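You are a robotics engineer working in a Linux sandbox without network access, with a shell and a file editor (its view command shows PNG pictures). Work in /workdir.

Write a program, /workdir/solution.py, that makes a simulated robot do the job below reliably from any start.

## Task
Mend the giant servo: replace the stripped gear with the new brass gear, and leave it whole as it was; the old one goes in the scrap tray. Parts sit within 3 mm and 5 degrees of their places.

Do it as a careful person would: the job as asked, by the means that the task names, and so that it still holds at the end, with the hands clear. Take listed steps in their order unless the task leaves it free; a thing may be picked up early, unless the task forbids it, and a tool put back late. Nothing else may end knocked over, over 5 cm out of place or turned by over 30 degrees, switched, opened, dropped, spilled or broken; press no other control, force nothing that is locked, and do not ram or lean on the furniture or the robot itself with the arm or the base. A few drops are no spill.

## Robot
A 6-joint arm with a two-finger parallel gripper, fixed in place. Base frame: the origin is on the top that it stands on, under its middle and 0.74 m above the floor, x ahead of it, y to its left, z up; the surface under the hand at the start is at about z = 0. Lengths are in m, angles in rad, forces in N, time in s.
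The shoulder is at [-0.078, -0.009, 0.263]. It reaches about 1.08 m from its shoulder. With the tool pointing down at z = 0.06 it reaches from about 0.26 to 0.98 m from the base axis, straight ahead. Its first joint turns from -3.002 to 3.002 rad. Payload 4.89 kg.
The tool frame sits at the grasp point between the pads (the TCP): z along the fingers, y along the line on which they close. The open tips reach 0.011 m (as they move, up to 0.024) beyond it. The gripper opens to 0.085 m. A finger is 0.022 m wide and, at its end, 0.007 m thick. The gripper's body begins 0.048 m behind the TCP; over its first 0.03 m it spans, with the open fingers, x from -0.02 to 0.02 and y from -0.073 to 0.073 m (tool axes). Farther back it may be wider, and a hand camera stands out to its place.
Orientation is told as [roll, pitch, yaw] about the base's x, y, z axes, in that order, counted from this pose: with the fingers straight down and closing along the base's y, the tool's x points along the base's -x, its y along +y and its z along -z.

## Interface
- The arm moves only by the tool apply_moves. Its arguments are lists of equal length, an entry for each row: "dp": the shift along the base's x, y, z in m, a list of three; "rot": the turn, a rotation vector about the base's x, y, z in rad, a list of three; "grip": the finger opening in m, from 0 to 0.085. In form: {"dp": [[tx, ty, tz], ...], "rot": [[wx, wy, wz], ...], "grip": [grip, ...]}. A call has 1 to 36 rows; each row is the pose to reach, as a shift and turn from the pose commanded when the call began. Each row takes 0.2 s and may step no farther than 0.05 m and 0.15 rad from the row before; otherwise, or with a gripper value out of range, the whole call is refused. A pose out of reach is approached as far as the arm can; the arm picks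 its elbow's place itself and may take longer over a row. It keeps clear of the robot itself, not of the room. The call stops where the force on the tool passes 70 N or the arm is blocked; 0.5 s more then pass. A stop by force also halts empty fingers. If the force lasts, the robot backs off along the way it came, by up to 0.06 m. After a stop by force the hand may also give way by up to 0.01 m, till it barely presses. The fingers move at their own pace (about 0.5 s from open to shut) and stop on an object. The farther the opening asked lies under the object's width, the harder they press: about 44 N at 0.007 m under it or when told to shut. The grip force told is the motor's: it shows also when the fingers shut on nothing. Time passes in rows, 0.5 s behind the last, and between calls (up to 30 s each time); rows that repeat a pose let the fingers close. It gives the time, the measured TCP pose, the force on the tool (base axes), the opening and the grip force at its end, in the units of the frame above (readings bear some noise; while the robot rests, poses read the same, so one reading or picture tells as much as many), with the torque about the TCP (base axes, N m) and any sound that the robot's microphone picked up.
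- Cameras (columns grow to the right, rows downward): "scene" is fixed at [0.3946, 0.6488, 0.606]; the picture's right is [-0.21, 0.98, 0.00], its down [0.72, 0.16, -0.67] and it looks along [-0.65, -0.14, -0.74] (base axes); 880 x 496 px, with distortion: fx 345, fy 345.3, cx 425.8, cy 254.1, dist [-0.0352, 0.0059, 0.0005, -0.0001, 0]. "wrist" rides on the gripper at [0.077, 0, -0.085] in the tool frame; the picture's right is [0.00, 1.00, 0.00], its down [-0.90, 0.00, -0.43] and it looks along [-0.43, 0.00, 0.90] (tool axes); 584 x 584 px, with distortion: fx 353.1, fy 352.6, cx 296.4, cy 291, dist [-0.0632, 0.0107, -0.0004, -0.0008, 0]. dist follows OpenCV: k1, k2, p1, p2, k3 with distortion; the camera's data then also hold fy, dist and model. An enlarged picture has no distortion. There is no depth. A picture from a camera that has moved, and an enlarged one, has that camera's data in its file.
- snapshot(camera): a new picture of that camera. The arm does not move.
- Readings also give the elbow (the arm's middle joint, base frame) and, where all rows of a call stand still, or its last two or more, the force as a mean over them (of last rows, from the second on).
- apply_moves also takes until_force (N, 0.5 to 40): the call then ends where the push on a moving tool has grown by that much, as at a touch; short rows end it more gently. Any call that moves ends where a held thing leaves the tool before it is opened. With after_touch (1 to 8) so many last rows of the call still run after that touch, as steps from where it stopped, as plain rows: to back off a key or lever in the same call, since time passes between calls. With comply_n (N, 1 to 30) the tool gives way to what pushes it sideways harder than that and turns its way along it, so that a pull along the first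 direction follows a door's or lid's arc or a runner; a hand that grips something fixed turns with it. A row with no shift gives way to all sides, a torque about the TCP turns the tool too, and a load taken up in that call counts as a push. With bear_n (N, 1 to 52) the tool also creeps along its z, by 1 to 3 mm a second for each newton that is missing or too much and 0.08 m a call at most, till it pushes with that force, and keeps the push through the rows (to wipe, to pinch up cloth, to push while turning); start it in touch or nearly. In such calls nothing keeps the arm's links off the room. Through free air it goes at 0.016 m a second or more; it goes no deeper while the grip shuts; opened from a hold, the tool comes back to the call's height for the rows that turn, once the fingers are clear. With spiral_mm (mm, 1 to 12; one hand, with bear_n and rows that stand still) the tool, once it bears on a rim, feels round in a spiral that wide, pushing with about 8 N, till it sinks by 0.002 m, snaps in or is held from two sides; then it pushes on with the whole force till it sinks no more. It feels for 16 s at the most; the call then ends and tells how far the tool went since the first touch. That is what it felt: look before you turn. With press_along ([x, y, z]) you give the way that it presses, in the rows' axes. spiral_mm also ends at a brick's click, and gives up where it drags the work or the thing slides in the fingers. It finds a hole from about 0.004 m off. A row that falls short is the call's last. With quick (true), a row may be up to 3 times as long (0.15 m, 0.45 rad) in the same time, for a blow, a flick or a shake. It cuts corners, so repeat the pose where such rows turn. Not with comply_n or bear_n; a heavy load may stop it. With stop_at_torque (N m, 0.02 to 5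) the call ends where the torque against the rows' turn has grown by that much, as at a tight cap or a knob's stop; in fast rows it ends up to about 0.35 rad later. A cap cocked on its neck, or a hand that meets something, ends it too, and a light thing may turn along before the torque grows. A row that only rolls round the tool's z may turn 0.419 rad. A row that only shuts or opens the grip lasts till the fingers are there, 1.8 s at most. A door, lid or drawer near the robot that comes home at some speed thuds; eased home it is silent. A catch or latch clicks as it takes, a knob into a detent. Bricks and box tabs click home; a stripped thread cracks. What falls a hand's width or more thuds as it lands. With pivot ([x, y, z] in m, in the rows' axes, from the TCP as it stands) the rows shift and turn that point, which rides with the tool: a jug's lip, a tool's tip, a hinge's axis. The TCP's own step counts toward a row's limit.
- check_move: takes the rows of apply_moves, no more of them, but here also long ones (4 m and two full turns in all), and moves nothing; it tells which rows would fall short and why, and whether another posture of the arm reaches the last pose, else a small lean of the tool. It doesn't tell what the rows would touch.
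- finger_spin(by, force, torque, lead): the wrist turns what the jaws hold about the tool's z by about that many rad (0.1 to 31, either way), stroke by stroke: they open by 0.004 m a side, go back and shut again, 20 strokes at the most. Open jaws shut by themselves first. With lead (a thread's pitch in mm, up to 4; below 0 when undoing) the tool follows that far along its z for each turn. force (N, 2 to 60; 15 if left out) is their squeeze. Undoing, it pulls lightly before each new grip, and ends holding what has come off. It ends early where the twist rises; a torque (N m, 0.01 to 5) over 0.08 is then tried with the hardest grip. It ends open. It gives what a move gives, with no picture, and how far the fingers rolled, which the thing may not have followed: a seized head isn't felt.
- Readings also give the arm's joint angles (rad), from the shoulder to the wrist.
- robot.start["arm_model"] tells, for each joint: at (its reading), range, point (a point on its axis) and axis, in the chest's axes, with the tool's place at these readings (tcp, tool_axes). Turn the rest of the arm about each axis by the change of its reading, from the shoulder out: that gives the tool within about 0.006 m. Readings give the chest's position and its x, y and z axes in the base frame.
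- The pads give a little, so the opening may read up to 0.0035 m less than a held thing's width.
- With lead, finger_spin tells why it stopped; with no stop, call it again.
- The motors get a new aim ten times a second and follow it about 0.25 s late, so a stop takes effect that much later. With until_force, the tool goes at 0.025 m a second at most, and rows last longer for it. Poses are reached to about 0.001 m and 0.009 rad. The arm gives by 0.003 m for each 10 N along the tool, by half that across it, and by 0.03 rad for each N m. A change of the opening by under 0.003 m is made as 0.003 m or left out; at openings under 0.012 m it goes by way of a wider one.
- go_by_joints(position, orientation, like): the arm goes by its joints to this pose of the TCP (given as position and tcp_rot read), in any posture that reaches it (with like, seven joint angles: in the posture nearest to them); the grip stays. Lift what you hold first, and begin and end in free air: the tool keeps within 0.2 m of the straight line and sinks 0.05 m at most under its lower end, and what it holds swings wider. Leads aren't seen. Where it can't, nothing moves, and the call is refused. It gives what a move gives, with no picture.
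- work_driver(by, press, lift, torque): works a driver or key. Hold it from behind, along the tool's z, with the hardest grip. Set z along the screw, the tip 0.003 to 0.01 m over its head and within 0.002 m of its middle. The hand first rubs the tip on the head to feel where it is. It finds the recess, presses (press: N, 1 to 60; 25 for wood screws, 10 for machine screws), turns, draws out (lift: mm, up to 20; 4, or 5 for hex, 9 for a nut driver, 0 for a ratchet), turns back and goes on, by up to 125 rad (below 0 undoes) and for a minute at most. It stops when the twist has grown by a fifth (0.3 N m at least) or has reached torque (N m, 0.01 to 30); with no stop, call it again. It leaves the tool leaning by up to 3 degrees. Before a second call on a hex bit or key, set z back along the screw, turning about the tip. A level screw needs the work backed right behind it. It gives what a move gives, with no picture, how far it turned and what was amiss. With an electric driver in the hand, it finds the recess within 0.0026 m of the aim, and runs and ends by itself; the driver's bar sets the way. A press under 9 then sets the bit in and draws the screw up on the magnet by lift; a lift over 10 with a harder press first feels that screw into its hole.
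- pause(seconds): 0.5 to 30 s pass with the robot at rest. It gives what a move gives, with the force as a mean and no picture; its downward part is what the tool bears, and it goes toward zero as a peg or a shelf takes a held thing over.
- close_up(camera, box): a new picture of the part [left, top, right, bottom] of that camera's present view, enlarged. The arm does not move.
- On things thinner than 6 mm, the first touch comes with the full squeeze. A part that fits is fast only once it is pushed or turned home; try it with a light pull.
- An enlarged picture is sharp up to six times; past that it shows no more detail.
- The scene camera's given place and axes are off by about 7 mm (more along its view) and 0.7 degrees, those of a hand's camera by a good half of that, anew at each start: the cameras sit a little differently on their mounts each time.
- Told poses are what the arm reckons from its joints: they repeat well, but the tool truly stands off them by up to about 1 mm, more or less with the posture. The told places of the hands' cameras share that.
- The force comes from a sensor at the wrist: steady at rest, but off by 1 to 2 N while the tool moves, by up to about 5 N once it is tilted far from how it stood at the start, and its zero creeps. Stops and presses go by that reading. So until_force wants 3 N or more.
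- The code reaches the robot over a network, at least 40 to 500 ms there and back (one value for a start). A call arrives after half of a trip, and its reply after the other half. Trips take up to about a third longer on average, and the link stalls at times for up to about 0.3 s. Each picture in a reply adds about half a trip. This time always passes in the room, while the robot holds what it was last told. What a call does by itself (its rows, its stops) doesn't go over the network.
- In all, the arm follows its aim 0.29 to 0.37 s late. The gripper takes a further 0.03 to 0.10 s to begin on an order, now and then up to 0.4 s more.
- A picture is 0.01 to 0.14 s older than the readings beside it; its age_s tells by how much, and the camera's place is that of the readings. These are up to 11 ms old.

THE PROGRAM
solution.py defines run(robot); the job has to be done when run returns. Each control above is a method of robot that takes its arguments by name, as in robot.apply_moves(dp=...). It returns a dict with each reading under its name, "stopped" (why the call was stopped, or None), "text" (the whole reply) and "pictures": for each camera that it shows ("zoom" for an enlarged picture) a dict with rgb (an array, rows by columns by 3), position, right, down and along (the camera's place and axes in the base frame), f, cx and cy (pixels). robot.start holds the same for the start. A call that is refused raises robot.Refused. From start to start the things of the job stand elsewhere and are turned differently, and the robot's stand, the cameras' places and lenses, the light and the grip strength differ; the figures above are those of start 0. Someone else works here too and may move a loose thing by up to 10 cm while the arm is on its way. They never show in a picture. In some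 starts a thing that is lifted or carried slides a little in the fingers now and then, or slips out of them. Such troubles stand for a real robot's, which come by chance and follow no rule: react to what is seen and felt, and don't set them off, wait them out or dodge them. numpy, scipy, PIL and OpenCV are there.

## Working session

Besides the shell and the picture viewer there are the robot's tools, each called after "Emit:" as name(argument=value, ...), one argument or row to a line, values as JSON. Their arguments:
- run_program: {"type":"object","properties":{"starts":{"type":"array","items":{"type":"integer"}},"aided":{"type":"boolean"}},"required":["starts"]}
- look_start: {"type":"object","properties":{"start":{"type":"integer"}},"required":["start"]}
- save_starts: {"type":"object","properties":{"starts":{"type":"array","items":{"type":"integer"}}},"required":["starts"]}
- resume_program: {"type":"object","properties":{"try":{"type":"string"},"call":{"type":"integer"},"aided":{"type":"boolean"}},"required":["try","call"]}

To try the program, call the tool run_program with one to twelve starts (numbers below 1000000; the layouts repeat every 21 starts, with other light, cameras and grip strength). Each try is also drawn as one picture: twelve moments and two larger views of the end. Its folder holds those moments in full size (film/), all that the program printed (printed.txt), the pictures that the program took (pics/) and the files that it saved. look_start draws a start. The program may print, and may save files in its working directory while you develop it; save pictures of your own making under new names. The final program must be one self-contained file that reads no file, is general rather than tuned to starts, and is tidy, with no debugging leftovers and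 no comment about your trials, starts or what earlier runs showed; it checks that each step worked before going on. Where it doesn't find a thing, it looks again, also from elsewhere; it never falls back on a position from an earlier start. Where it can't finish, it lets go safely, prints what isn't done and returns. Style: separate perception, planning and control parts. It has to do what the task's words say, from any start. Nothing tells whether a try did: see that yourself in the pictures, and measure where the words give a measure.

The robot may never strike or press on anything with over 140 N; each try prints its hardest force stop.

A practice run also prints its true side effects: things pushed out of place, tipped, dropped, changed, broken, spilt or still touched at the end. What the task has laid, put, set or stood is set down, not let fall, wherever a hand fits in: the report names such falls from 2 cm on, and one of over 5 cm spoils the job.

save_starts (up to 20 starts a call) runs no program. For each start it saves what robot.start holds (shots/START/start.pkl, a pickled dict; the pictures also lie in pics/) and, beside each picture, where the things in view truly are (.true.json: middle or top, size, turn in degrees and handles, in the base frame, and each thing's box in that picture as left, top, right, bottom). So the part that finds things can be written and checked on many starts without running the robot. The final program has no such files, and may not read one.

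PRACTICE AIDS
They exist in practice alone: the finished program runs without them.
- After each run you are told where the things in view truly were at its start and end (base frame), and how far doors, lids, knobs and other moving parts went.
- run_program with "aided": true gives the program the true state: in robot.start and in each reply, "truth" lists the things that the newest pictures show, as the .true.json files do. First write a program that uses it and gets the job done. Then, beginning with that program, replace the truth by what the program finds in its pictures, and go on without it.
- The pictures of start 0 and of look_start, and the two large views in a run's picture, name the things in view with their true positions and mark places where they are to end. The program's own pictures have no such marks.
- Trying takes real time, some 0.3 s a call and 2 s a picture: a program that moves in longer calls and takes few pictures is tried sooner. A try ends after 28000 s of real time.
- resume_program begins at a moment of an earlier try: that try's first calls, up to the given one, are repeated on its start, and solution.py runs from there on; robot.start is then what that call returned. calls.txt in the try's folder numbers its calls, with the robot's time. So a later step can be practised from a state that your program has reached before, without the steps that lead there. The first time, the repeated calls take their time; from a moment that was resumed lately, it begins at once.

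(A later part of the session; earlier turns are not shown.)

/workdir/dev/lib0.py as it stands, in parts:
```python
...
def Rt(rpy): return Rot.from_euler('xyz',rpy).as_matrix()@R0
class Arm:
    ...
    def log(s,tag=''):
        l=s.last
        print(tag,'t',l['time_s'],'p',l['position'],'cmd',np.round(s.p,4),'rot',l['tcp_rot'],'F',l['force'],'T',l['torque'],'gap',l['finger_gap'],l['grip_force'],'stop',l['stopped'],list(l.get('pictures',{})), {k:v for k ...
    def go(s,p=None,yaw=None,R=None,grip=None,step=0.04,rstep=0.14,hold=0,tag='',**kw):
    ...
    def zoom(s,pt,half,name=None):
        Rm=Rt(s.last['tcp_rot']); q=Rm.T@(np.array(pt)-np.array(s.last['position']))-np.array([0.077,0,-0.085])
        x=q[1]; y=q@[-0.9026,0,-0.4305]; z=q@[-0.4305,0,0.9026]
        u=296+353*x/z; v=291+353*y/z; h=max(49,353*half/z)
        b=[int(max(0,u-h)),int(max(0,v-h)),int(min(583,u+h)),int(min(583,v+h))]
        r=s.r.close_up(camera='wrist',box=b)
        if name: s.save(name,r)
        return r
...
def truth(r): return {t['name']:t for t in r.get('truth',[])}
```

```bash
cd /workdir; cut -c1-260 runs/003_start0/printed.txt | grep -v "^\[{"; ls runs/003_start0 runs/003_start0/pics
cat > dev/mont.py <<'EOF'
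import sys,cv2,numpy as np
out=sys.argv[1]; cols=int(sys.argv[2]); sz=int(sys.argv[3]); fs=sys.argv[4:]
ims=[]
for f in fs:
    im=cv2.imread(f); k=sz/max(im.shape[:2]); im=cv2.resize(im,None,fx=k,fy=k,interpolation=cv2.INTER_AREA if k<1 else cv2.INTER_CUBIC)
    cv2.putText(im,'/'.join(f.split('/')[-3:])[-34:],(4,14),0,0.45,(0,255,255),1)
    ims.append(im)
H=max(i.shape[0] for i in ims); W=max(i.shape[1] for i in ims)
ims=[cv2.copyMakeBorder(i,0,H-i.shape[0],0,W-i.shape[1],0) for i in ims]
while len(ims)%cols: ims.append(np.zeros_like(ims[0]))
cv2.imwrite(out,np.vstack([np.hstack(ims[i:i+cols]) for i in range(0,len(ims),cols)]))
EOF
python3 dev/mont.py pics/a.png 3 584 runs/003_start0/v[2-7]_zoom.png
```

```text
 t 1.0 p [-0.1081, 0.5011, 0.3797] cmd [-0.1078  0.5013  0.38  ] rot [0.0, 0.005, -0.002] F [0.2, 0.0, -0.1] T [-0.01, 0.04, 0.01] gap 0.085 0.1 stop None [] {}
 t 4.2 p [0.2569, 0.5195, 0.38] cmd [0.257 0.52  0.38 ] rot [0.0, 0.0, 1.571] F [-0.4, 0.1, 0.4] T [-0.07, -0.04, 0.01] gap 0.085 0.1 stop None [] {}
time_s: 4.2
position: [0.2569, 0.5195, 0.38]
tcp_rot: [0.0, 0.0, 1.571]
force: [-0.4, 0.1, 0.4]
torque: [-0.07, -0.04, 0.01]
finger_gap: 0.085
grip_force: 0.1
joint angles: [0.965, 0.122, 0.0, 1.609, 1.731, 1.571, -0.607]
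elbow: [0.084, 0.047, 0.6849]
joints allow a turn about the tool's z of: [3.665, -2.443]
chest position: [-0.0002, -0.0, 0.2631]
chest axes: [[1.0, -0.0001, 0.0], [0.0001, 1.0, 0.0], [0.0, 0.0, 1.0]]
 t 6.7 p [0.2566, 0.5423, 0.1497] cmd [0.257 0.543 0.15 ] rot [-0.002, 0.0, 1.569] F [0.3, 0.6, 0.9] T [-0.1, 0.05, 0.02] gap 0.085 0.0 stop None [] {}
 t 8.5 p [0.2566, 0.5422, 0.1498] cmd [0.257 0.543 0.15 ] rot [-0.002, 0.0, 1.569] F [0.4, 0.7, 0.5] T [-0.1, 0.07, 0.02] gap 0.0499 0.0 stop None [] {}
 t 11.5 p [0.2567, 0.5429, 0.1008] cmd [0.257 0.543 0.101] rot [-0.002, 0.0, 1.569] F [0.4, 0.6, 0.6] T [-0.1, 0.06, 0.03] gap 0.0499 0.1 stop None [] {}
 t 12.8 p [0.2567, 0.5429, 0.1009] cmd [0.257 0.543 0.101] rot [-0.002, 0.0, 1.569] F [0.5, 0.4, 0.8] T [-0.05, 0.05, 0.03] gap 0.032 43.6 stop None [] {}
pull t 14.2 p [0.2568, 0.5429, 0.1028] cmd [0.257 0.543 0.103] rot [-0.002, 0.0, 1.569] F [0.6, 0.0, 0.5] T [-0.01, 0.09, 0.03] gap 0.032 43.7 stop None [] {}
pull t 15.2 p [0.2569, 0.5431, 0.1048] cmd [0.257 0.543 0.105] rot [-0.002, 0.0, 1.569] F [0.4, -0.7, 0.5] T [0.07, 0.07, 0.0] gap 0.032 44.1 stop None [] {}
pull t 16.3 p [0.2569, 0.5432, 0.1072] cmd [0.257 0.543 0.107] rot [-0.004, -0.002, 1.569] F [-0.3, 0.1, 0.5] T [-0.03, -0.02, -0.01] gap 0.032 43.5 stop None [] {}
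pull t 17.3 p [0.2567, 0.543, 0.1091] cmd [0.257 0.543 0.109] rot [-0.002, 0.0, 1.569] F [-0.1, 0.1, 0.2] T [-0.02, -0.01, 0.0] gap 0.032 43.6 stop None [] {}
pull t 18.3 p [0.257, 0.543, 0.111] cmd [0.257 0.543 0.111] rot [-0.002, 0.0, 1.569] F [0.7, 0.4, 0.1] T [-0.06, 0.09, 0.01] gap 0.032 43.6 stop None [] {}
pull t 19.4 p [0.2568, 0.5431, 0.113] cmd [0.257 0.543 0.113] rot [-0.002, 0.0, 1.569] F [0.4, 0.0, 0.0] T [0.0, 0.06, 0.0] gap 0.032 44.0 stop None [] {}
 t 20.4 p [0.2569, 0.5429, 0.1425] cmd [0.257 0.543 0.143] rot [-0.002, 0.0, 1.569] F [0.2, -0.1, -0.3] T [0.0, 0.03, 0.0] gap 0.032 43.8 stop None [] {}
 t 22.4 p [0.3067, 0.3997, 0.1502] cmd [0.307 0.4   0.15 ] rot [-0.004, -0.002, 1.569] F [-0.2, 0.1, 0.5] T [-0.03, -0.01, 0.02] gap 0.032 44.2 stop None [] {}
 t 23.9 p [0.3065, 0.3997, 0.035] cmd [0.307 0.4   0.035] rot [-0.002, 0.0, 1.569] F [-0.1, 0.2, 1.5] T [-0.03, 0.01, 0.01] gap 0.032 44.0 stop None [] {}
 t 26.0 p [0.3064, 0.3998, 0.0259] cmd [0.3064 0.3998 0.0259] rot [-0.002, 0.002, 1.569] F [-0.1, -0.1, 1.8] T [0.02, -0.02, 0.04] gap 0.032 43.7 stop stopped in row 7: the force on the tool changed by as much as was asked; the commanded pose now lies on the r
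time_s: 26.0
position: [0.3064, 0.3998, 0.0259]
tcp_rot: [-0.002, 0.002, 1.569]
force: [-0.1, -0.1, 1.8]
torque: [0.02, -0.02, 0.04]
finger_gap: 0.032
grip_force: 43.7
joint angles: [0.73, 0.513, 0.0, 2.258, 2.772, 1.573, -0.84]
elbow: [0.2112, 0.1441, 0.6331]
joints allow a turn about the tool's z of: [3.84, -2.094]
chest position: [-0.0002, -0.0, 0.2631]
chest axes: [[1.0, 0.0, 0.0], [0.0, 1.0, 0.0], [0.0, 0.0, 1.0]]
stopped in row 7: the force on the tool changed by as much as was asked; the commanded pose now lies on the row's line, as far along as the tool got
 t 27.7 p [0.3064, 0.3997, 0.0259] cmd [0.3064 0.3998 0.0259] rot [0.0, 0.002, 1.569] F [-0.3, -0.3, 0.8] T [0.03, -0.03, 0.03] gap 0.055 0.1 stop None [] {}
 t 29.3 p [0.307, 0.3996, 0.1498] cmd [0.307 0.4   0.15 ] rot [-0.002, 0.0, 1.569] F [-0.1, 0.3, 0.0] T [-0.07, -0.01, 0.0] gap 0.055 0.1 stop None [] {}
 t 31.0 p [0.257, 0.5202, 0.15] cmd [0.257 0.52  0.15 ] rot [-0.002, 0.005, 1.569] F [0.2, 0.0, 0.7] T [-0.04, 0.04, 0.03] gap 0.0597 0.0 stop None [] {}
 t 34.8 p [0.2574, 0.5203, 0.081] cmd [0.257 0.52  0.081] rot [0.0, 0.002, 1.569] F [0.5, 0.1, 0.7] T [-0.05, 0.1, 0.0] gap 0.0597 0.1 stop None [] {}
 t 36.1 p [0.257, 0.5204, 0.0813] cmd [0.257 0.52  0.081] rot [0.001, 0.002, 1.569] F [-1.0, 0.6, 1.2] T [-0.07, 0.2, 0.02] gap 0.0378 43.8 stop None [] {}
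pull t 37.1 p [0.257, 0.5204, 0.0813] cmd [0.257 0.52  0.083] rot [0.001, 0.002, 1.569] F [1.1, 1.2, -5.0] T [0.0, 0.18, 0.02] gap 0.0378 43.8 stop None [] {}
pull t 38.3 p [0.2572, 0.5204, 0.0856] cmd [0.257 0.52  0.085] rot [0.0, 0.002, 1.569] F [0.0, 0.0, 0.0] T [-0.03, 0.01, 0.01] gap 0.0378 43.9 stop None [] {}
pull t 39.4 p [0.2571, 0.5202, 0.0874] cmd [0.257 0.52  0.087] rot [0.0, 0.002, 1.569] F [0.2, 0.3, 0.2] T [-0.05, 0.04, 0.01] gap 0.0378 43.7 stop None [] {}
pull t 40.4 p [0.257, 0.5202, 0.0894] cmd [0.257 0.52  0.089] rot [0.0, 0.002, 1.569] F [-0.4, -0.2, 0.2] T [0.02, -0.06, 0.02] gap 0.0378 44.1 stop None [] {}
pull t 41.4 p [0.257, 0.5202, 0.091] cmd [0.257 0.52  0.091] rot [0.0, 0.002, 1.569] F [-0.4, -0.4, 0.1] T [0.05, -0.04, 0.01] gap 0.0378 44.1 stop None [] {}
pull t 42.5 p [0.2569, 0.5201, 0.0929] cmd [0.257 0.52  0.093] rot [0.0, 0.002, 1.569] F [0.1, 0.6, 0.4] T [-0.1, 0.04, 0.01] gap 0.0378 43.7 stop None [] {}
 t 43.7 p [0.2569, 0.5201, 0.1496] cmd [0.257 0.52  0.15 ] rot [0.0, 0.002, 1.569] F [0.0, 0.5, 0.2] T [-0.07, 0.03, -0.02] gap 0.0378 44.3 stop None [] {}
 t 45.4 p [0.3776, 0.5198, 0.1497] cmd [0.377 0.52  0.15 ] rot [0.0, 0.002, 1.569] F [0.4, -0.7, 0.1] T [0.09, 0.04, 0.02] gap 0.0378 43.2 stop None [] {}
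 t 46.9 p [0.3769, 0.52, 0.04] cmd [0.377 0.52  0.04 ] rot [0.0, 0.002, 1.569] F [0.0, 0.5, 0.9] T [-0.09, 0.01, 0.02] gap 0.0378 43.1 stop None [] {}
 t 49.1 p [0.3772, 0.52, 0.0294] cmd [0.3772 0.52   0.0294] rot [0.0, 0.002, 1.569] F [0.1, 0.6, 1.5] T [-0.06, 0.02, 0.02] gap 0.0378 44.1 stop stopped in row 8: the force on the tool changed by as much as was asked; the commanded pose now lies on the row's l
time_s: 49.1
position: [0.3772, 0.52, 0.0294]
tcp_rot: [0.0, 0.002, 1.569]
force: [0.1, 0.6, 1.5]
torque: [-0.06, 0.02, 0.02]
finger_gap: 0.0378
grip_force: 44.1
joint angles: [0.803, 0.686, 0.0, 1.843, 2.527, 1.573, -0.768]
elbow: [0.242, 0.198, 0.592]
joints allow a turn about the tool's z of: [3.84, -2.269]
chest position: [-0.0002, -0.0, 0.2631]
chest axes: [[1.0, 0.0, 0.0], [0.0, 1.0, 0.0], [0.0, 0.0, 1.0]]
stopped in row 8: the force on the tool changed by as much as was asked; the commanded pose now lies on the row's line, as far along as the tool got
 t 50.4 p [0.3771, 0.52, 0.0293] cmd [0.3772 0.52   0.0294] rot [0.0, 0.002, 1.569] F [0.1, 0.5, 1.2] T [-0.07, 0.02, 0.01] gap 0.0601 0.0 stop None [] {}
 t 52.1 p [0.3772, 0.5199, 0.1493] cmd [0.377 0.52  0.15 ] rot [0.0, 0.002, 1.569] F [0.7, 0.3, 0.6] T [-0.06, 0.09, 0.01] gap 0.0601 0.1 stop None [] {}
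 t 53.7 p [0.2571, 0.5198, 0.1198] cmd [0.257 0.52  0.12 ] rot [-0.002, 0.002, 1.569] F [0.5, 0.1, 0.1] T [0.01, 0.1, 0.0] gap 0.0846 0.1 stop None [] {}
 t 57.2 p [0.2574, 0.5199, 0.1097] cmd [0.257 0.52  0.11 ] rot [-0.003, 0.002, 0.002] F [0.4, 0.0, 1.0] T [-0.01, 0.07, 0.02] gap 0.0846 0.1 stop None [] {}
runs/003_start0:
calls.txt
film
film.png
pics
printed.txt
solution.py
v1.pkl
v1_wrist.png
v2.pkl
v2_zoom.png
v3.pkl
v3_zoom.png
v4.pkl
v4_zoom.png
v5.pkl
v5_zoom.png
v6.pkl
v6_zoom.png
v7.pkl
v7_zoom.png
v8.pkl
v8_zoom.png

runs/003_start0/pics:
000_scene.json
000_scene.png
000_wrist.json
000_wrist.png
005_wrist.json
005_wrist.png
006_zoom.json
006_zoom.png
011_zoom.json
011_zoom.png
020_zoom.json
020_zoom.png
029_zoom.json
029_zoom.png
041_zoom.json
041_zoom.png
050_zoom.json
050_zoom.png
053_zoom.json
053_zoom.png
054_wrist.json
054_wrist.png
```

View /workdir/pics/a.png

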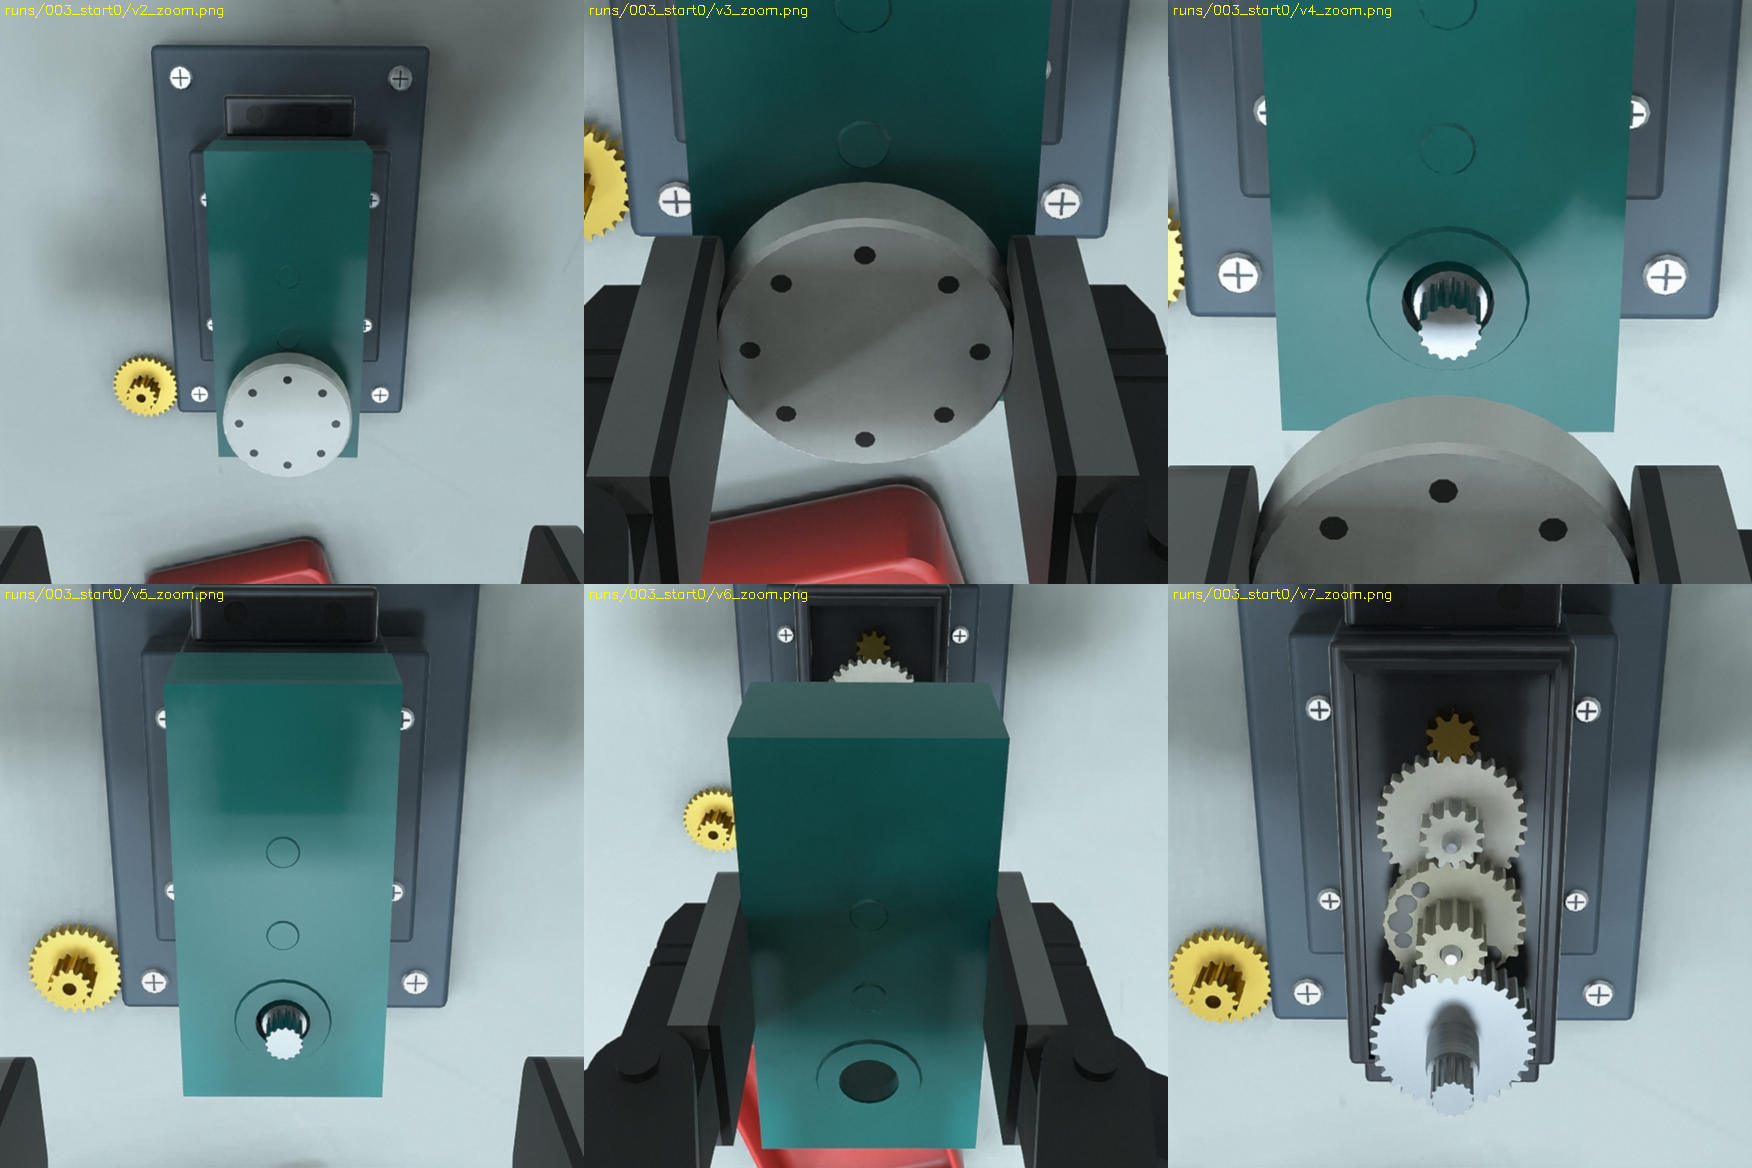

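```bash
cd /workdir; tail -4 runs/003_start0/calls.txt; cat > dev/e2.py <<'EOF'
def run(robot):
    a=Arm(robot)
    c=np.array([0.257,0.52]); yaw=np.pi/2; z0=0
    ex=np.array([np.cos(yaw),np.sin(yaw),0]); ey=np.array([-ex[1],ex[0],0]); ez=np.array([0,0,1.])
    S=lambda x,y,z: np.array([c[0],c[1],z0])+x*ex+y*ey+z*ez
    def tr(r):
        for n,t in truth(r).items():
            if 'gear' in n or 'horn' in n: print('   ',t)
    a.go(S(0,0.02,0.13),R=Rot.from_rotvec([0,-0.6,0]).as_matrix()@Rt([0,0,0]))
    a.zoom(S(0,0,0.06),0.04,'w0')
    a.go(S(0.023,0,0.13),yaw=yaw,grip=0.04)
    a.go(S(0.023,0,0.063+0.023),until_force=4)
    a.go(grip=0.015)
    tr(a.zoom(S(0.023,0,0.068),0.025,'w1'))
    for i in range(4):
        a.go(a.p+[0,0,0.002],tag='pull')
    a.go(S(0.023,0,0.12))
    tr(a.zoom(S(0.013,0,0.08),0.03,'w2'))
    a.go(S(-0.1,-0.1,0.12))
    r=a.go(S(-0.1,-0.1,0.04))
    r=a.go(S(-0.1,-0.1,0.02),until_force=3,step=0.002)
    a.go(grip=0.04)
    a.go(a.p+[0,0,0.04])
    tr(a.zoom(S(-0.1,-0.1,0.015),0.025,'w3'))
    a.go(S(-0.1,-0.1,0.12))
    a.go(S(0.005,0,0.12),grip=0.025)
    a.go(S(0.005,0,0.063+0.024),until_force=4)
    a.go(grip=0.0)
    tr(a.zoom(S(0.005,0,0.063),0.025,'w4'))
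    for i in range(4):
        a.go(a.p+[0,0,0.002],tag='pull')
    a.go(S(0.005,0,0.11))
    tr(a.zoom(S(0.005,0,0.07),0.03,'w5'))
    a.go([0.269,0.705,0.11]); a.go([0.269,0.705,0.04]); a.go([0.269,0.705,0.02],until_force=3,step=0.002)
    a.go(grip=0.03)
    a.go([0.269,0.705,0.12])
    a.go(S(0.01,0,0.11),grip=0.085)
    tr(a.zoom(S(0.005,0,0.06),0.03,'w6'))
    a.go(S(0.005,0,0.11),yaw=0)
    tr(a.zoom(S(0.005,0,0.06),0.04,'w7'))
    a.go(S(0,0.02,0.12),R=Rot.from_rotvec([0,0.6,0]).as_matrix()@Rt([0,0,0]))
    a.zoom(S(0,0,0.06),0.04,'w8')
EOF
cat dev/lib0.py dev/e2.py > solution.py
```

```text
41 53.9 s close_up
42 57.2 s apply_moves
43 57.4 s close_up
44 57.7 s snapshot
```

Emit:
resume_program(
  try="runs/003_start0",
  call=42,
  aided=true,
)

```text
start 0: the program ran to its end; ended at 107 s after 40 calls; force stops 0; side effects: none; picture: runs/004_start0/film.png
truly, at the start (base frame, m): new brass gear middle [0.311, 0.573, 0.006], turned -136.0 degrees; gear cover middle [0.257, 0.52, 0.063], turned 90.0 degrees; horn disc middle [0.257, 0.543, 0.081], turned 90.0 degrees; scrap tray top [0.269, 0.705, 0.004], turned 106.0 degrees; servo leaflet middle [-0.062, 0.534, 0.133], turned 102.0 degrees
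truly, at the end (base frame, m): new brass gear middle [0.311, 0.573, 0.006], turned -136.0 degrees; gear cover middle [0.377, 0.52, 0.011], turned 90.0 degrees; stripped gear middle [0.269, 0.704, 0.01], turned 90.0 degrees; scrap tray top [0.269, 0.705, 0.004], turned 106.0 degrees; scrap tray middle [0.269, 0.705, 0.011], turned 106.0 degrees; servo leaflet middle [-0.062, 0.534, 0.133], turned 102.0 degrees; rover aerial middle [0.205, 0.827, 0.044], turned 90.0 degrees; aerial block middle [0.205, 0.827, 0.007], turned 90.0 degrees; rover receiver middle [0.277, 0.833, 0.008], turned 80.0 degrees; rover wheel middle [0.26, 0.905, 0.032], turned -67.0 degrees; motor clamp middle [0.188, 0.931, 0.017], turned 90.0 degrees; wheel rack middle [0.206, 0.931, 0.009], turned 90.0 degrees; thumb nut middle [0.138, 0.931, 0.012], turned 90.0 degrees; rover wheel middle [0.26, 0.957, 0.032], turned -67.0 degrees
006], 'size': [0.032, 0.032, 0.011], 'yaw': 90.0, 'tilt': 0, 'foot_top_z': [0.0, 0.011]}
    {'name': 'stripped gear', 'centre': [0.257, 0.525, 0.085], 'size': [0.023, 0.023, 0.012], 'yaw': 90.0, 'tilt': 0, 'foot_top_z': [0.079, 0.091]}
 t 93.7 p [0.2687, 0.7049, 0.1097] cmd [0.269 0.705 0.11 ] rot [0.007, -0.002, 1.569] F [0.7, -0.8, 0.6] T [0.09, 0.09, 0.02] gap 0.0097 43.5 stop None [] {}
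 t 95.0 p [0.269, 0.7047, 0.0399] cmd [0.269 0.705 0.04 ] rot [0.007, -0.002, 1.569] F [0.6, 0.3, 0.5] T [-0.08, 0.08, 0.03] gap 0.0097 43.1 stop None [] {}
 t 96.7 p [0.2689, 0.7047, 0.0348] cmd [0.2689 0.7047 0.0348] rot [0.007, -0.002, 1.569] F [0.5, 0.6, 0.9] T [-0.07, 0.08, 0.02] gap 0.0097 43.5 stop stopped in row 5: the force on the tool changed by as much as was asked; the commanded pose now lies on the row's line, as far along as the tool got [] {}
 t 97.9 p [0.2689, 0.7046, 0.0347] cmd [0.2689 0.7047 0.0348] rot [0.007, -0.002, 1.569] F [0.1, 0.3, 0.4] T [-0.05, 0.03, 0.02] gap 0.0304 0.1 stop None [] {}
 t 99.4 p [0.2686, 0.7049, 0.1201] cmd [0.269 0.705 0.12 ] rot [0.007, -0.002, 1.569] F [0.4, -0.2, 0.5] T [0.0, 0.06, 0.0] gap 0.0304 0.1 stop None [] {}
 t 101.2 p [0.257, 0.53, 0.1101] cmd [0.257 0.53  0.11 ] rot [-0.001, -0.007, 1.569] F [0.0, 0.4, 0.3] T [-0.09, 0.01, 0.01] gap 0.085 0.2 stop None [] {}
    {'name': 'new brass gear', 'centre': [0.311, 0.573, 0.006], 'size': [0.023, 0.023, 0.012], 'yaw': -136.0, 'tilt': 0, 'foot_top_z': [0.0, 0.013]}
    {'name': 'gear cover', 'centre': [0.377, 0.52, 0.011], 'size': [0.08, 0.038, 0.022], 'yaw': 90.0, 'tilt': 0, 'foot_top_z': [0.0, 0.022]}
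    {'name': 'horn disc', 'centre': [0.307, 0.399, 0.006], 'size': [0.032, 0.032, 0.011], 'yaw': 90.0, 'tilt': 0, 'foot_top_z': [0.0, 0.011]}
 t 104.8 p [0.2576, 0.5249, 0.1099] cmd [0.257 0.525 0.11 ] rot [-0.002, 0.0, 0.003] F [0.3, 0.5, 0.4] T [-0.1, 0.06, 0.01] gap 0.085 0.0 stop None [] {}
    {'name': 'new brass gear', 'centre': [0.311, 0.573, 0.006], 'size': [0.023, 0.023, 0.012], 'yaw': -136.0, 'tilt': 0, 'foot_top_z': [0.0, 0.013]}
    {'name': 'gear cover', 'centre': [0.377, 0.52, 0.011], 'size': [0.08, 0.038, 0.022], 'yaw': 90.0, 'tilt': 0, 'foot_top_z': [0.0, 0.022]}
    {'name': 'horn disc', 'centre': [0.307, 0.399, 0.006], 'size': [0.032, 0.032, 0.011], 'yaw': 90.0, 'tilt': 0, 'foot_top_z': [0.0, 0.011]}
 t 107.1 p [0.2374, 0.5203, 0.1203] cmd [0.237 0.52  0.12 ] rot [0.0, 0.597, 0.002] F [1.5, 2.3, -1.5] T [-0.27, 0.32, 0.21] gap 0.085 0.1 stop None [] {}
```

```bash
cd /workdir; cut -c1-200 runs/004_start0/printed.txt | grep -v "new brass\|gear cover\|horn disc"|head -40; python3 dev/mont.py pics/a.png 3 584 runs/004_start0/w[0-8]_zoom.png
```

```text
 t 59.2 p [0.2367, 0.5204, 0.1301] cmd [0.237 0.52  0.13 ] rot [0.003, -0.602, 0.0] F [0.8, -2.1, 2.4] T [0.24, 0.29, 0.15] gap 0.0846 0.1 stop None [] {}
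 t 62.7 p [0.2568, 0.5425, 0.13] cmd [0.257 0.543 0.13 ] rot [0.004, -0.002, 1.569] F [-0.1, 0.3, -0.2] T [-0.06, 0.02, 0.01] gap 0.0398 0.1 stop None [] {}
 t 65.3 p [0.2569, 0.5427, 0.0863] cmd [0.257 0.543 0.086] rot [0.007, -0.002, 1.569] F [0.0, 0.2, 1.1] T [-0.04, 0.01, 0.04] gap 0.0398 0.0 stop None [] {}
 t 66.6 p [0.2569, 0.5427, 0.0863] cmd [0.257 0.543 0.086] rot [0.007, -0.002, 1.569] F [0.0, 0.2, 1.1] T [-0.05, 0.0, 0.03] gap 0.0254 40.2 stop None [] {}
    {'name': 'output gear', 'centre': [0.257, 0.543, 0.067], 'size': [0.025, 0.025, 0.03], 'yaw': 90.0, 'tilt': 0, 'foot_top_z': [0.052, 0.082]}
    {'name': 'stripped gear', 'centre': [0.257, 0.525, 0.063], 'size': [0.023, 0.023, 0.012], 'yaw': 90.0, 'tilt': 0, 'foot_top_z': [0.056, 0.069]}
pull t 68.1 p [0.257, 0.5433, 0.0883] cmd [0.257 0.543 0.088] rot [0.007, -0.002, 1.569] F [-0.1, 0.3, 0.3] T [-0.04, -0.02, 0.04] gap 0.0254 39.6 stop None [] {}
pull t 69.2 p [0.2569, 0.5432, 0.0904] cmd [0.257 0.543 0.09 ] rot [0.007, -0.002, 1.569] F [-0.3, 0.1, 0.3] T [-0.03, -0.03, 0.03] gap 0.0254 39.4 stop None [] {}
pull t 70.2 p [0.257, 0.543, 0.0923] cmd [0.257 0.543 0.092] rot [0.007, -0.002, 1.569] F [0.5, 0.0, -0.2] T [0.0, 0.09, 0.01] gap 0.0254 39.6 stop None [] {}
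pull t 71.2 p [0.2569, 0.5431, 0.0942] cmd [0.257 0.543 0.094] rot [0.007, -0.002, 1.569] F [0.2, 0.7, -0.2] T [-0.12, 0.06, 0.01] gap 0.0254 40.0 stop None [] {}
 t 72.3 p [0.2567, 0.5429, 0.1197] cmd [0.257 0.543 0.12 ] rot [0.007, -0.002, 1.569] F [0.3, -0.2, 0.4] T [0.01, 0.05, 0.01] gap 0.0254 39.6 stop None [] {}
    {'name': 'output gear', 'centre': [0.257, 0.543, 0.1], 'size': [0.025, 0.025, 0.03], 'yaw': 90.0, 'tilt': 0, 'foot_top_z': [0.085, 0.115]}
    {'name': 'stripped gear', 'centre': [0.257, 0.525, 0.063], 'size': [0.023, 0.023, 0.012], 'yaw': 90.0, 'tilt': 0, 'foot_top_z': [0.056, 0.069]}
 t 74.2 p [0.3567, 0.42, 0.1199] cmd [0.357 0.42  0.12 ] rot [0.007, -0.003, 1.569] F [0.1, -0.3, 0.7] T [0.02, 0.03, 0.0] gap 0.0254 39.7 stop None [] {}
 t 75.4 p [0.3564, 0.4203, 0.0403] cmd [0.357 0.42  0.04 ] rot [0.005, -0.003, 1.569] F [0.7, -0.3, 0.5] T [0.04, 0.09, 0.02] gap 0.0254 39.6 stop None [] {}
 t 77.2 p [0.3568, 0.4204, 0.0346] cmd [0.3568 0.4204 0.0346] rot [0.005, -0.003, 1.569] F [0.6, 0.2, 1.2] T [-0.03, 0.08, 0.02] gap 0.0254 39.9 stop stopped in row 5: the force on the tool changed by
 t 78.5 p [0.3568, 0.4204, 0.0345] cmd [0.3568 0.4204 0.0346] rot [0.005, -0.003, 1.569] F [0.5, 0.2, 1.0] T [-0.04, 0.09, 0.02] gap 0.0398 0.0 stop None [] {}
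 t 79.6 p [0.3567, 0.4201, 0.0742] cmd [0.3568 0.4204 0.0746] rot [0.005, -0.003, 1.569] F [0.1, 0.0, 0.4] T [-0.02, 0.03, 0.02] gap 0.0398 0.0 stop None [] {}
    {'name': 'output gear', 'centre': [0.357, 0.42, 0.015], 'size': [0.025, 0.025, 0.03], 'yaw': 90.0, 'tilt': 0, 'foot_top_z': [0.0, 0.03]}
 t 81.1 p [0.3565, 0.4201, 0.12] cmd [0.357 0.42  0.12 ] rot [0.005, -0.003, 1.569] F [-0.1, 0.3, 0.4] T [-0.06, 0.01, 0.0] gap 0.0398 0.1 stop None [] {}
 t 82.8 p [0.257, 0.5252, 0.1194] cmd [0.257 0.525 0.12 ] rot [0.005, 0.0, 1.569] F [0.2, 0.0, -0.1] T [0.01, 0.02, 0.01] gap 0.025 0.0 stop None [] {}
 t 84.9 p [0.2573, 0.525, 0.0872] cmd [0.257 0.525 0.087] rot [0.007, -0.002, 1.569] F [-0.2, 0.1, 1.1] T [-0.02, -0.01, 0.02] gap 0.025 0.1 stop None [] {}
 t 86.2 p [0.2573, 0.525, 0.0873] cmd [0.257 0.525 0.087] rot [0.007, -0.002, 1.569] F [0.1, 0.0, 0.9] T [-0.01, 0.03, 0.03] gap 0.0097 43.9 stop None [] {}
    {'name': 'stripped gear', 'centre': [0.257, 0.525, 0.063], 'size': [0.023, 0.023, 0.012], 'yaw': 90.0, 'tilt': 0, 'foot_top_z': [0.056, 0.069]}
pull t 87.5 p [0.2573, 0.525, 0.0889] cmd [0.257 0.525 0.089] rot [0.007, -0.002, 1.569] F [0.7, 0.6, 0.5] T [-0.08, 0.1, 0.02] gap 0.0097 43.4 stop None [] {}
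pull t 88.5 p [0.2572, 0.525, 0.091] cmd [0.257 0.525 0.091] rot [0.007, -0.002, 1.569] F [0.4, 0.1, 0.4] T [-0.02, 0.07, 0.02] gap 0.0097 43.2 stop None [] {}
pull t 89.5 p [0.2569, 0.525, 0.0932] cmd [0.257 0.525 0.093] rot [0.007, -0.002, 1.569] F [0.7, 0.4, 0.3] T [-0.04, 0.12, 0.01] gap 0.0097 43.4 stop None [] {}
pull t 90.6 p [0.2572, 0.5251, 0.095] cmd [0.257 0.525 0.095] rot [0.007, -0.002, 1.569] F [0.4, 0.4, 0.5] T [-0.06, 0.08, 0.02] gap 0.0097 44.1 stop None [] {}
 t 91.6 p [0.2572, 0.525, 0.1098] cmd [0.257 0.525 0.11 ] rot [0.007, -0.002, 1.569] F [0.0, 0.0, -0.3] T [-0.02, 0.02, 0.0] gap 0.0097 44.1 stop None [] {}
    {'name': 'stripped gear', 'centre': [0.257, 0.525, 0.085], 'size': [0.023, 0.023, 0.012], 'yaw': 90.0, 'tilt': 0, 'foot_top_z': [0.079, 0.091]}
 t 93.7 p [0.2687, 0.7049, 0.1097] cmd [0.269 0.705 0.11 ] rot [0.007, -0.002, 1.569] F [0.7, -0.8, 0.6] T [0.09, 0.09, 0.02] gap 0.0097 43.5 stop None [] {}
 t 95.0 p [0.269, 0.7047, 0.0399] cmd [0.269 0.705 0.04 ] rot [0.007, -0.002, 1.569] F [0.6, 0.3, 0.5] T [-0.08, 0.08, 0.03] gap 0.0097 43.1 stop None [] {}
 t 96.7 p [0.2689, 0.7047, 0.0348] cmd [0.2689 0.7047 0.0348] rot [0.007, -0.002, 1.569] F [0.5, 0.6, 0.9] T [-0.07, 0.08, 0.02] gap 0.0097 43.5 stop stopped in row 5: the force on the tool changed by
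 t 97.9 p [0.2689, 0.7046, 0.0347] cmd [0.2689 0.7047 0.0348] rot [0.007, -0.002, 1.569] F [0.1, 0.3, 0.4] T [-0.05, 0.03, 0.02] gap 0.0304 0.1 stop None [] {}
 t 99.4 p [0.2686, 0.7049, 0.1201] cmd [0.269 0.705 0.12 ] rot [0.007, -0.002, 1.569] F [0.4, -0.2, 0.5] T [0.0, 0.06, 0.0] gap 0.0304 0.1 stop None [] {}
 t 101.2 p [0.257, 0.53, 0.1101] cmd [0.257 0.53  0.11 ] rot [-0.001, -0.007, 1.569] F [0.0, 0.4, 0.3] T [-0.09, 0.01, 0.01] gap 0.085 0.2 stop None [] {}
 t 104.8 p [0.2576, 0.5249, 0.1099] cmd [0.257 0.525 0.11 ] rot [-0.002, 0.0, 0.003] F [0.3, 0.5, 0.4] T [-0.1, 0.06, 0.01] gap 0.085 0.0 stop None [] {}
 t 107.1 p [0.2374, 0.5203, 0.1203] cmd [0.237 0.52  0.12 ] rot [0.0, 0.597, 0.002] F [1.5, 2.3, -1.5] T [-0.27, 0.32, 0.21] gap 0.085 0.1 stop None [] {}
```

View /workdir/pics/a.png

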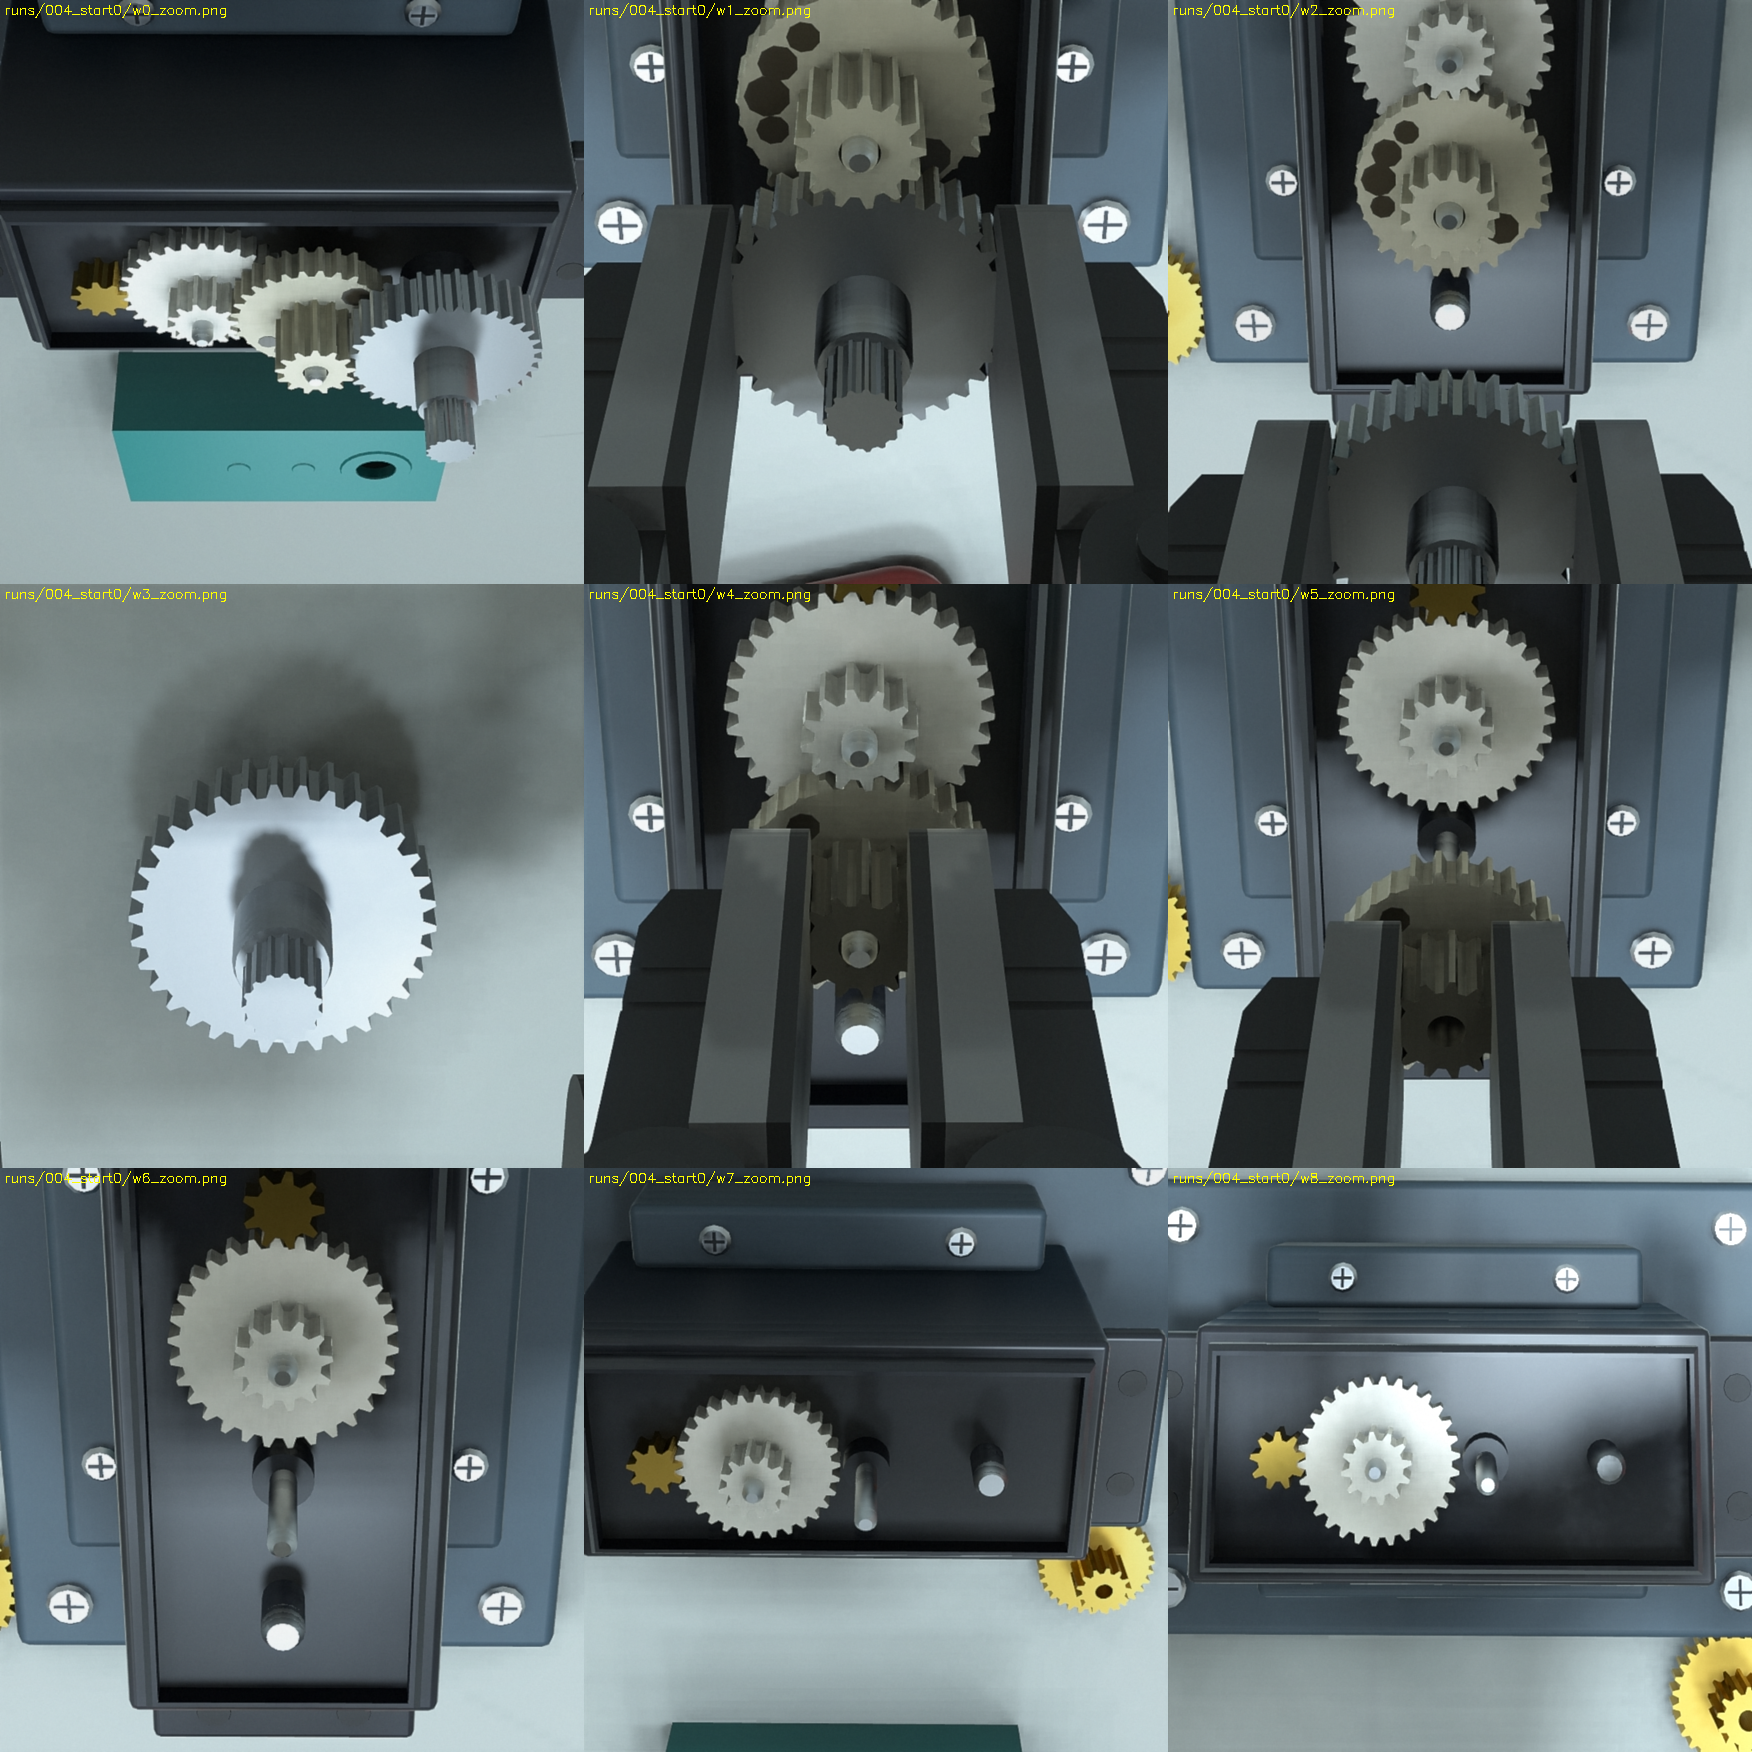

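```bash
cd /workdir; tail -2 runs/004_start0/calls.txt; cat >> dev/lib0.py <<'EOF'
def tr(r,*names):
    for n,t in truth(r).items():
        if any(k in n for k in names): print('   ',n,t['centre'],t['yaw'],t['tilt'],t['foot_top_z'])
EOF
sed -i "s/'stop',l\['stopped'\],list(l.get('pictures',{})), {k:v for k,v in l.items() if 'sound' in k})/'stop',(l['stopped'] or '')[:40],[x for x in l['text'].split('\\\\n')[13:] if not x.startswith('stopped')])/; s/'cmd',np.round(s.p,4),//" dev/lib0.py; grep -n "def log" -A3 dev/lib0.py
cat > dev/e3.py <<'EOF'
def run(robot):
    a=Arm(robot)
    c=np.array([0.257,0.52]); yaw=np.pi/2; z0=0
    ex=np.array([np.cos(yaw),np.sin(yaw),0]); ey=np.array([-ex[1],ex[0],0]); ez=np.array([0,0,1.])
    S=lambda x,y,z: np.array([c[0],c[1],z0])+x*ex+y*ey+z*ez
    a.go(S(0,0,0.15),yaw=0)
    a.go([0.311,0.573,0.15],yaw=np.pi,grip=0.025)
    a.go([0.311,0.573,0.06])
    a.go([0.311,0.573,0.007+0.024],until_force=4)
    a.go(grip=0.0)
    tr(a.zoom([0.311,0.573,0.007],0.02,'x0'),'brass')
    a.go([0.311,0.573,0.12])
    a.go(S(0.005,0,0.12),yaw=yaw)
    a.go(S(0.005,0,0.105))
    tr(a.zoom(S(0.005,0,0.075),0.02,'x1'),'brass')
    for i in range(3):
        a.go(S(0.005,0,0.084),until_force=4,step=0.002,tag='ins')
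        tr(a.zoom(S(0.005,0,0.06),0.02,'x2'),'brass')
    a.go(grip=0.025)
    a.go(S(0.005,0,0.12))
    tr(a.zoom(S(0.005,0,0.06),0.02,'x3'),'brass')
    a.go(S(-0.1,-0.1,0.12),grip=0.04)
    a.go([0.357,0.42,0.035],until_force=4)
    a.go(grip=0.0)
    a.go(S(-0.1,-0.1,0.12))
    a.go(S(0.023,0,0.12),yaw=yaw+0.09)
    a.go(S(0.023,0,0.1))
    for i in range(3):
        a.go(S(0.023,0,0.083),until_force=4,step=0.002,tag='ins')
        tr(a.zoom(S(0.023,0,0.068),0.02,'x4'),'output','brass')
    a.go(grip=0.04)
    a.go(S(0.023,0,0.13))
    tr(a.zoom(S(0.015,0,0.06),0.025,'x5'),'output','brass')
    a.go(S(0,-0.12,0.13),yaw=yaw,grip=0.06)
    a.go(S(0,-0.12,0.03),until_force=4)
    a.go(grip=0.0)
    a.go(S(0,-0.12,0.13))
    a.go(S(0,0,0.13))
    a.go(S(0,0,0.115))
    for i in range(4):
        a.go(S(0,0,0.076),until_force=4+2*i,step=0.002,tag='ins')
    tr(a.zoom(S(0,0,0.068),0.04,'x6'),'output','cover')
    a.go(grip=0.06)
    a.go(S(0,0,0.14))
    a.go([0.307,0.399,0.14],grip=0.05)
    a.go([0.307,0.399,0.026],until_force=4)
    a.go(grip=0.0)
    a.go([0.307,0.399,0.14])
    a.go(S(0.023,0,0.14))
    a.go(S(0.023,0,0.115))
    for i in range(4):
        a.go(S(0.023,0,0.096),until_force=4+2*i,step=0.002,tag='ins')
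    tr(a.zoom(S(0.023,0,0.08),0.03,'x7'),'horn','cover')
    a.go(grip=0.05)
    a.go(S(0.023,0,0.15))
    tr(a.zoom(S(0.0,0,0.08),0.05,'x8'),'horn','cover','gear')
EOF
cat dev/lib0.py dev/e3.py > solution.py
```

```text
81 107.1 s apply_moves
82 107.3 s close_up
10:    def log(s,tag=''):
11-        l=s.last
12-        print(tag,'t',l['time_s'],'p',l['position'],'rot',l['tcp_rot'],'F',l['force'],'T',l['torque'],'gap',l['finger_gap'],l['grip_force'],'stop',(l['stopped'] or '')[:40],[x for x in l['text'].split('\n')[13:] if not x.startswith('stopped')])
13-    def go(s,p=None,yaw=None,R=None,grip=None,step=0.04,rstep=0.14,hold=0,tag='',**kw):
```

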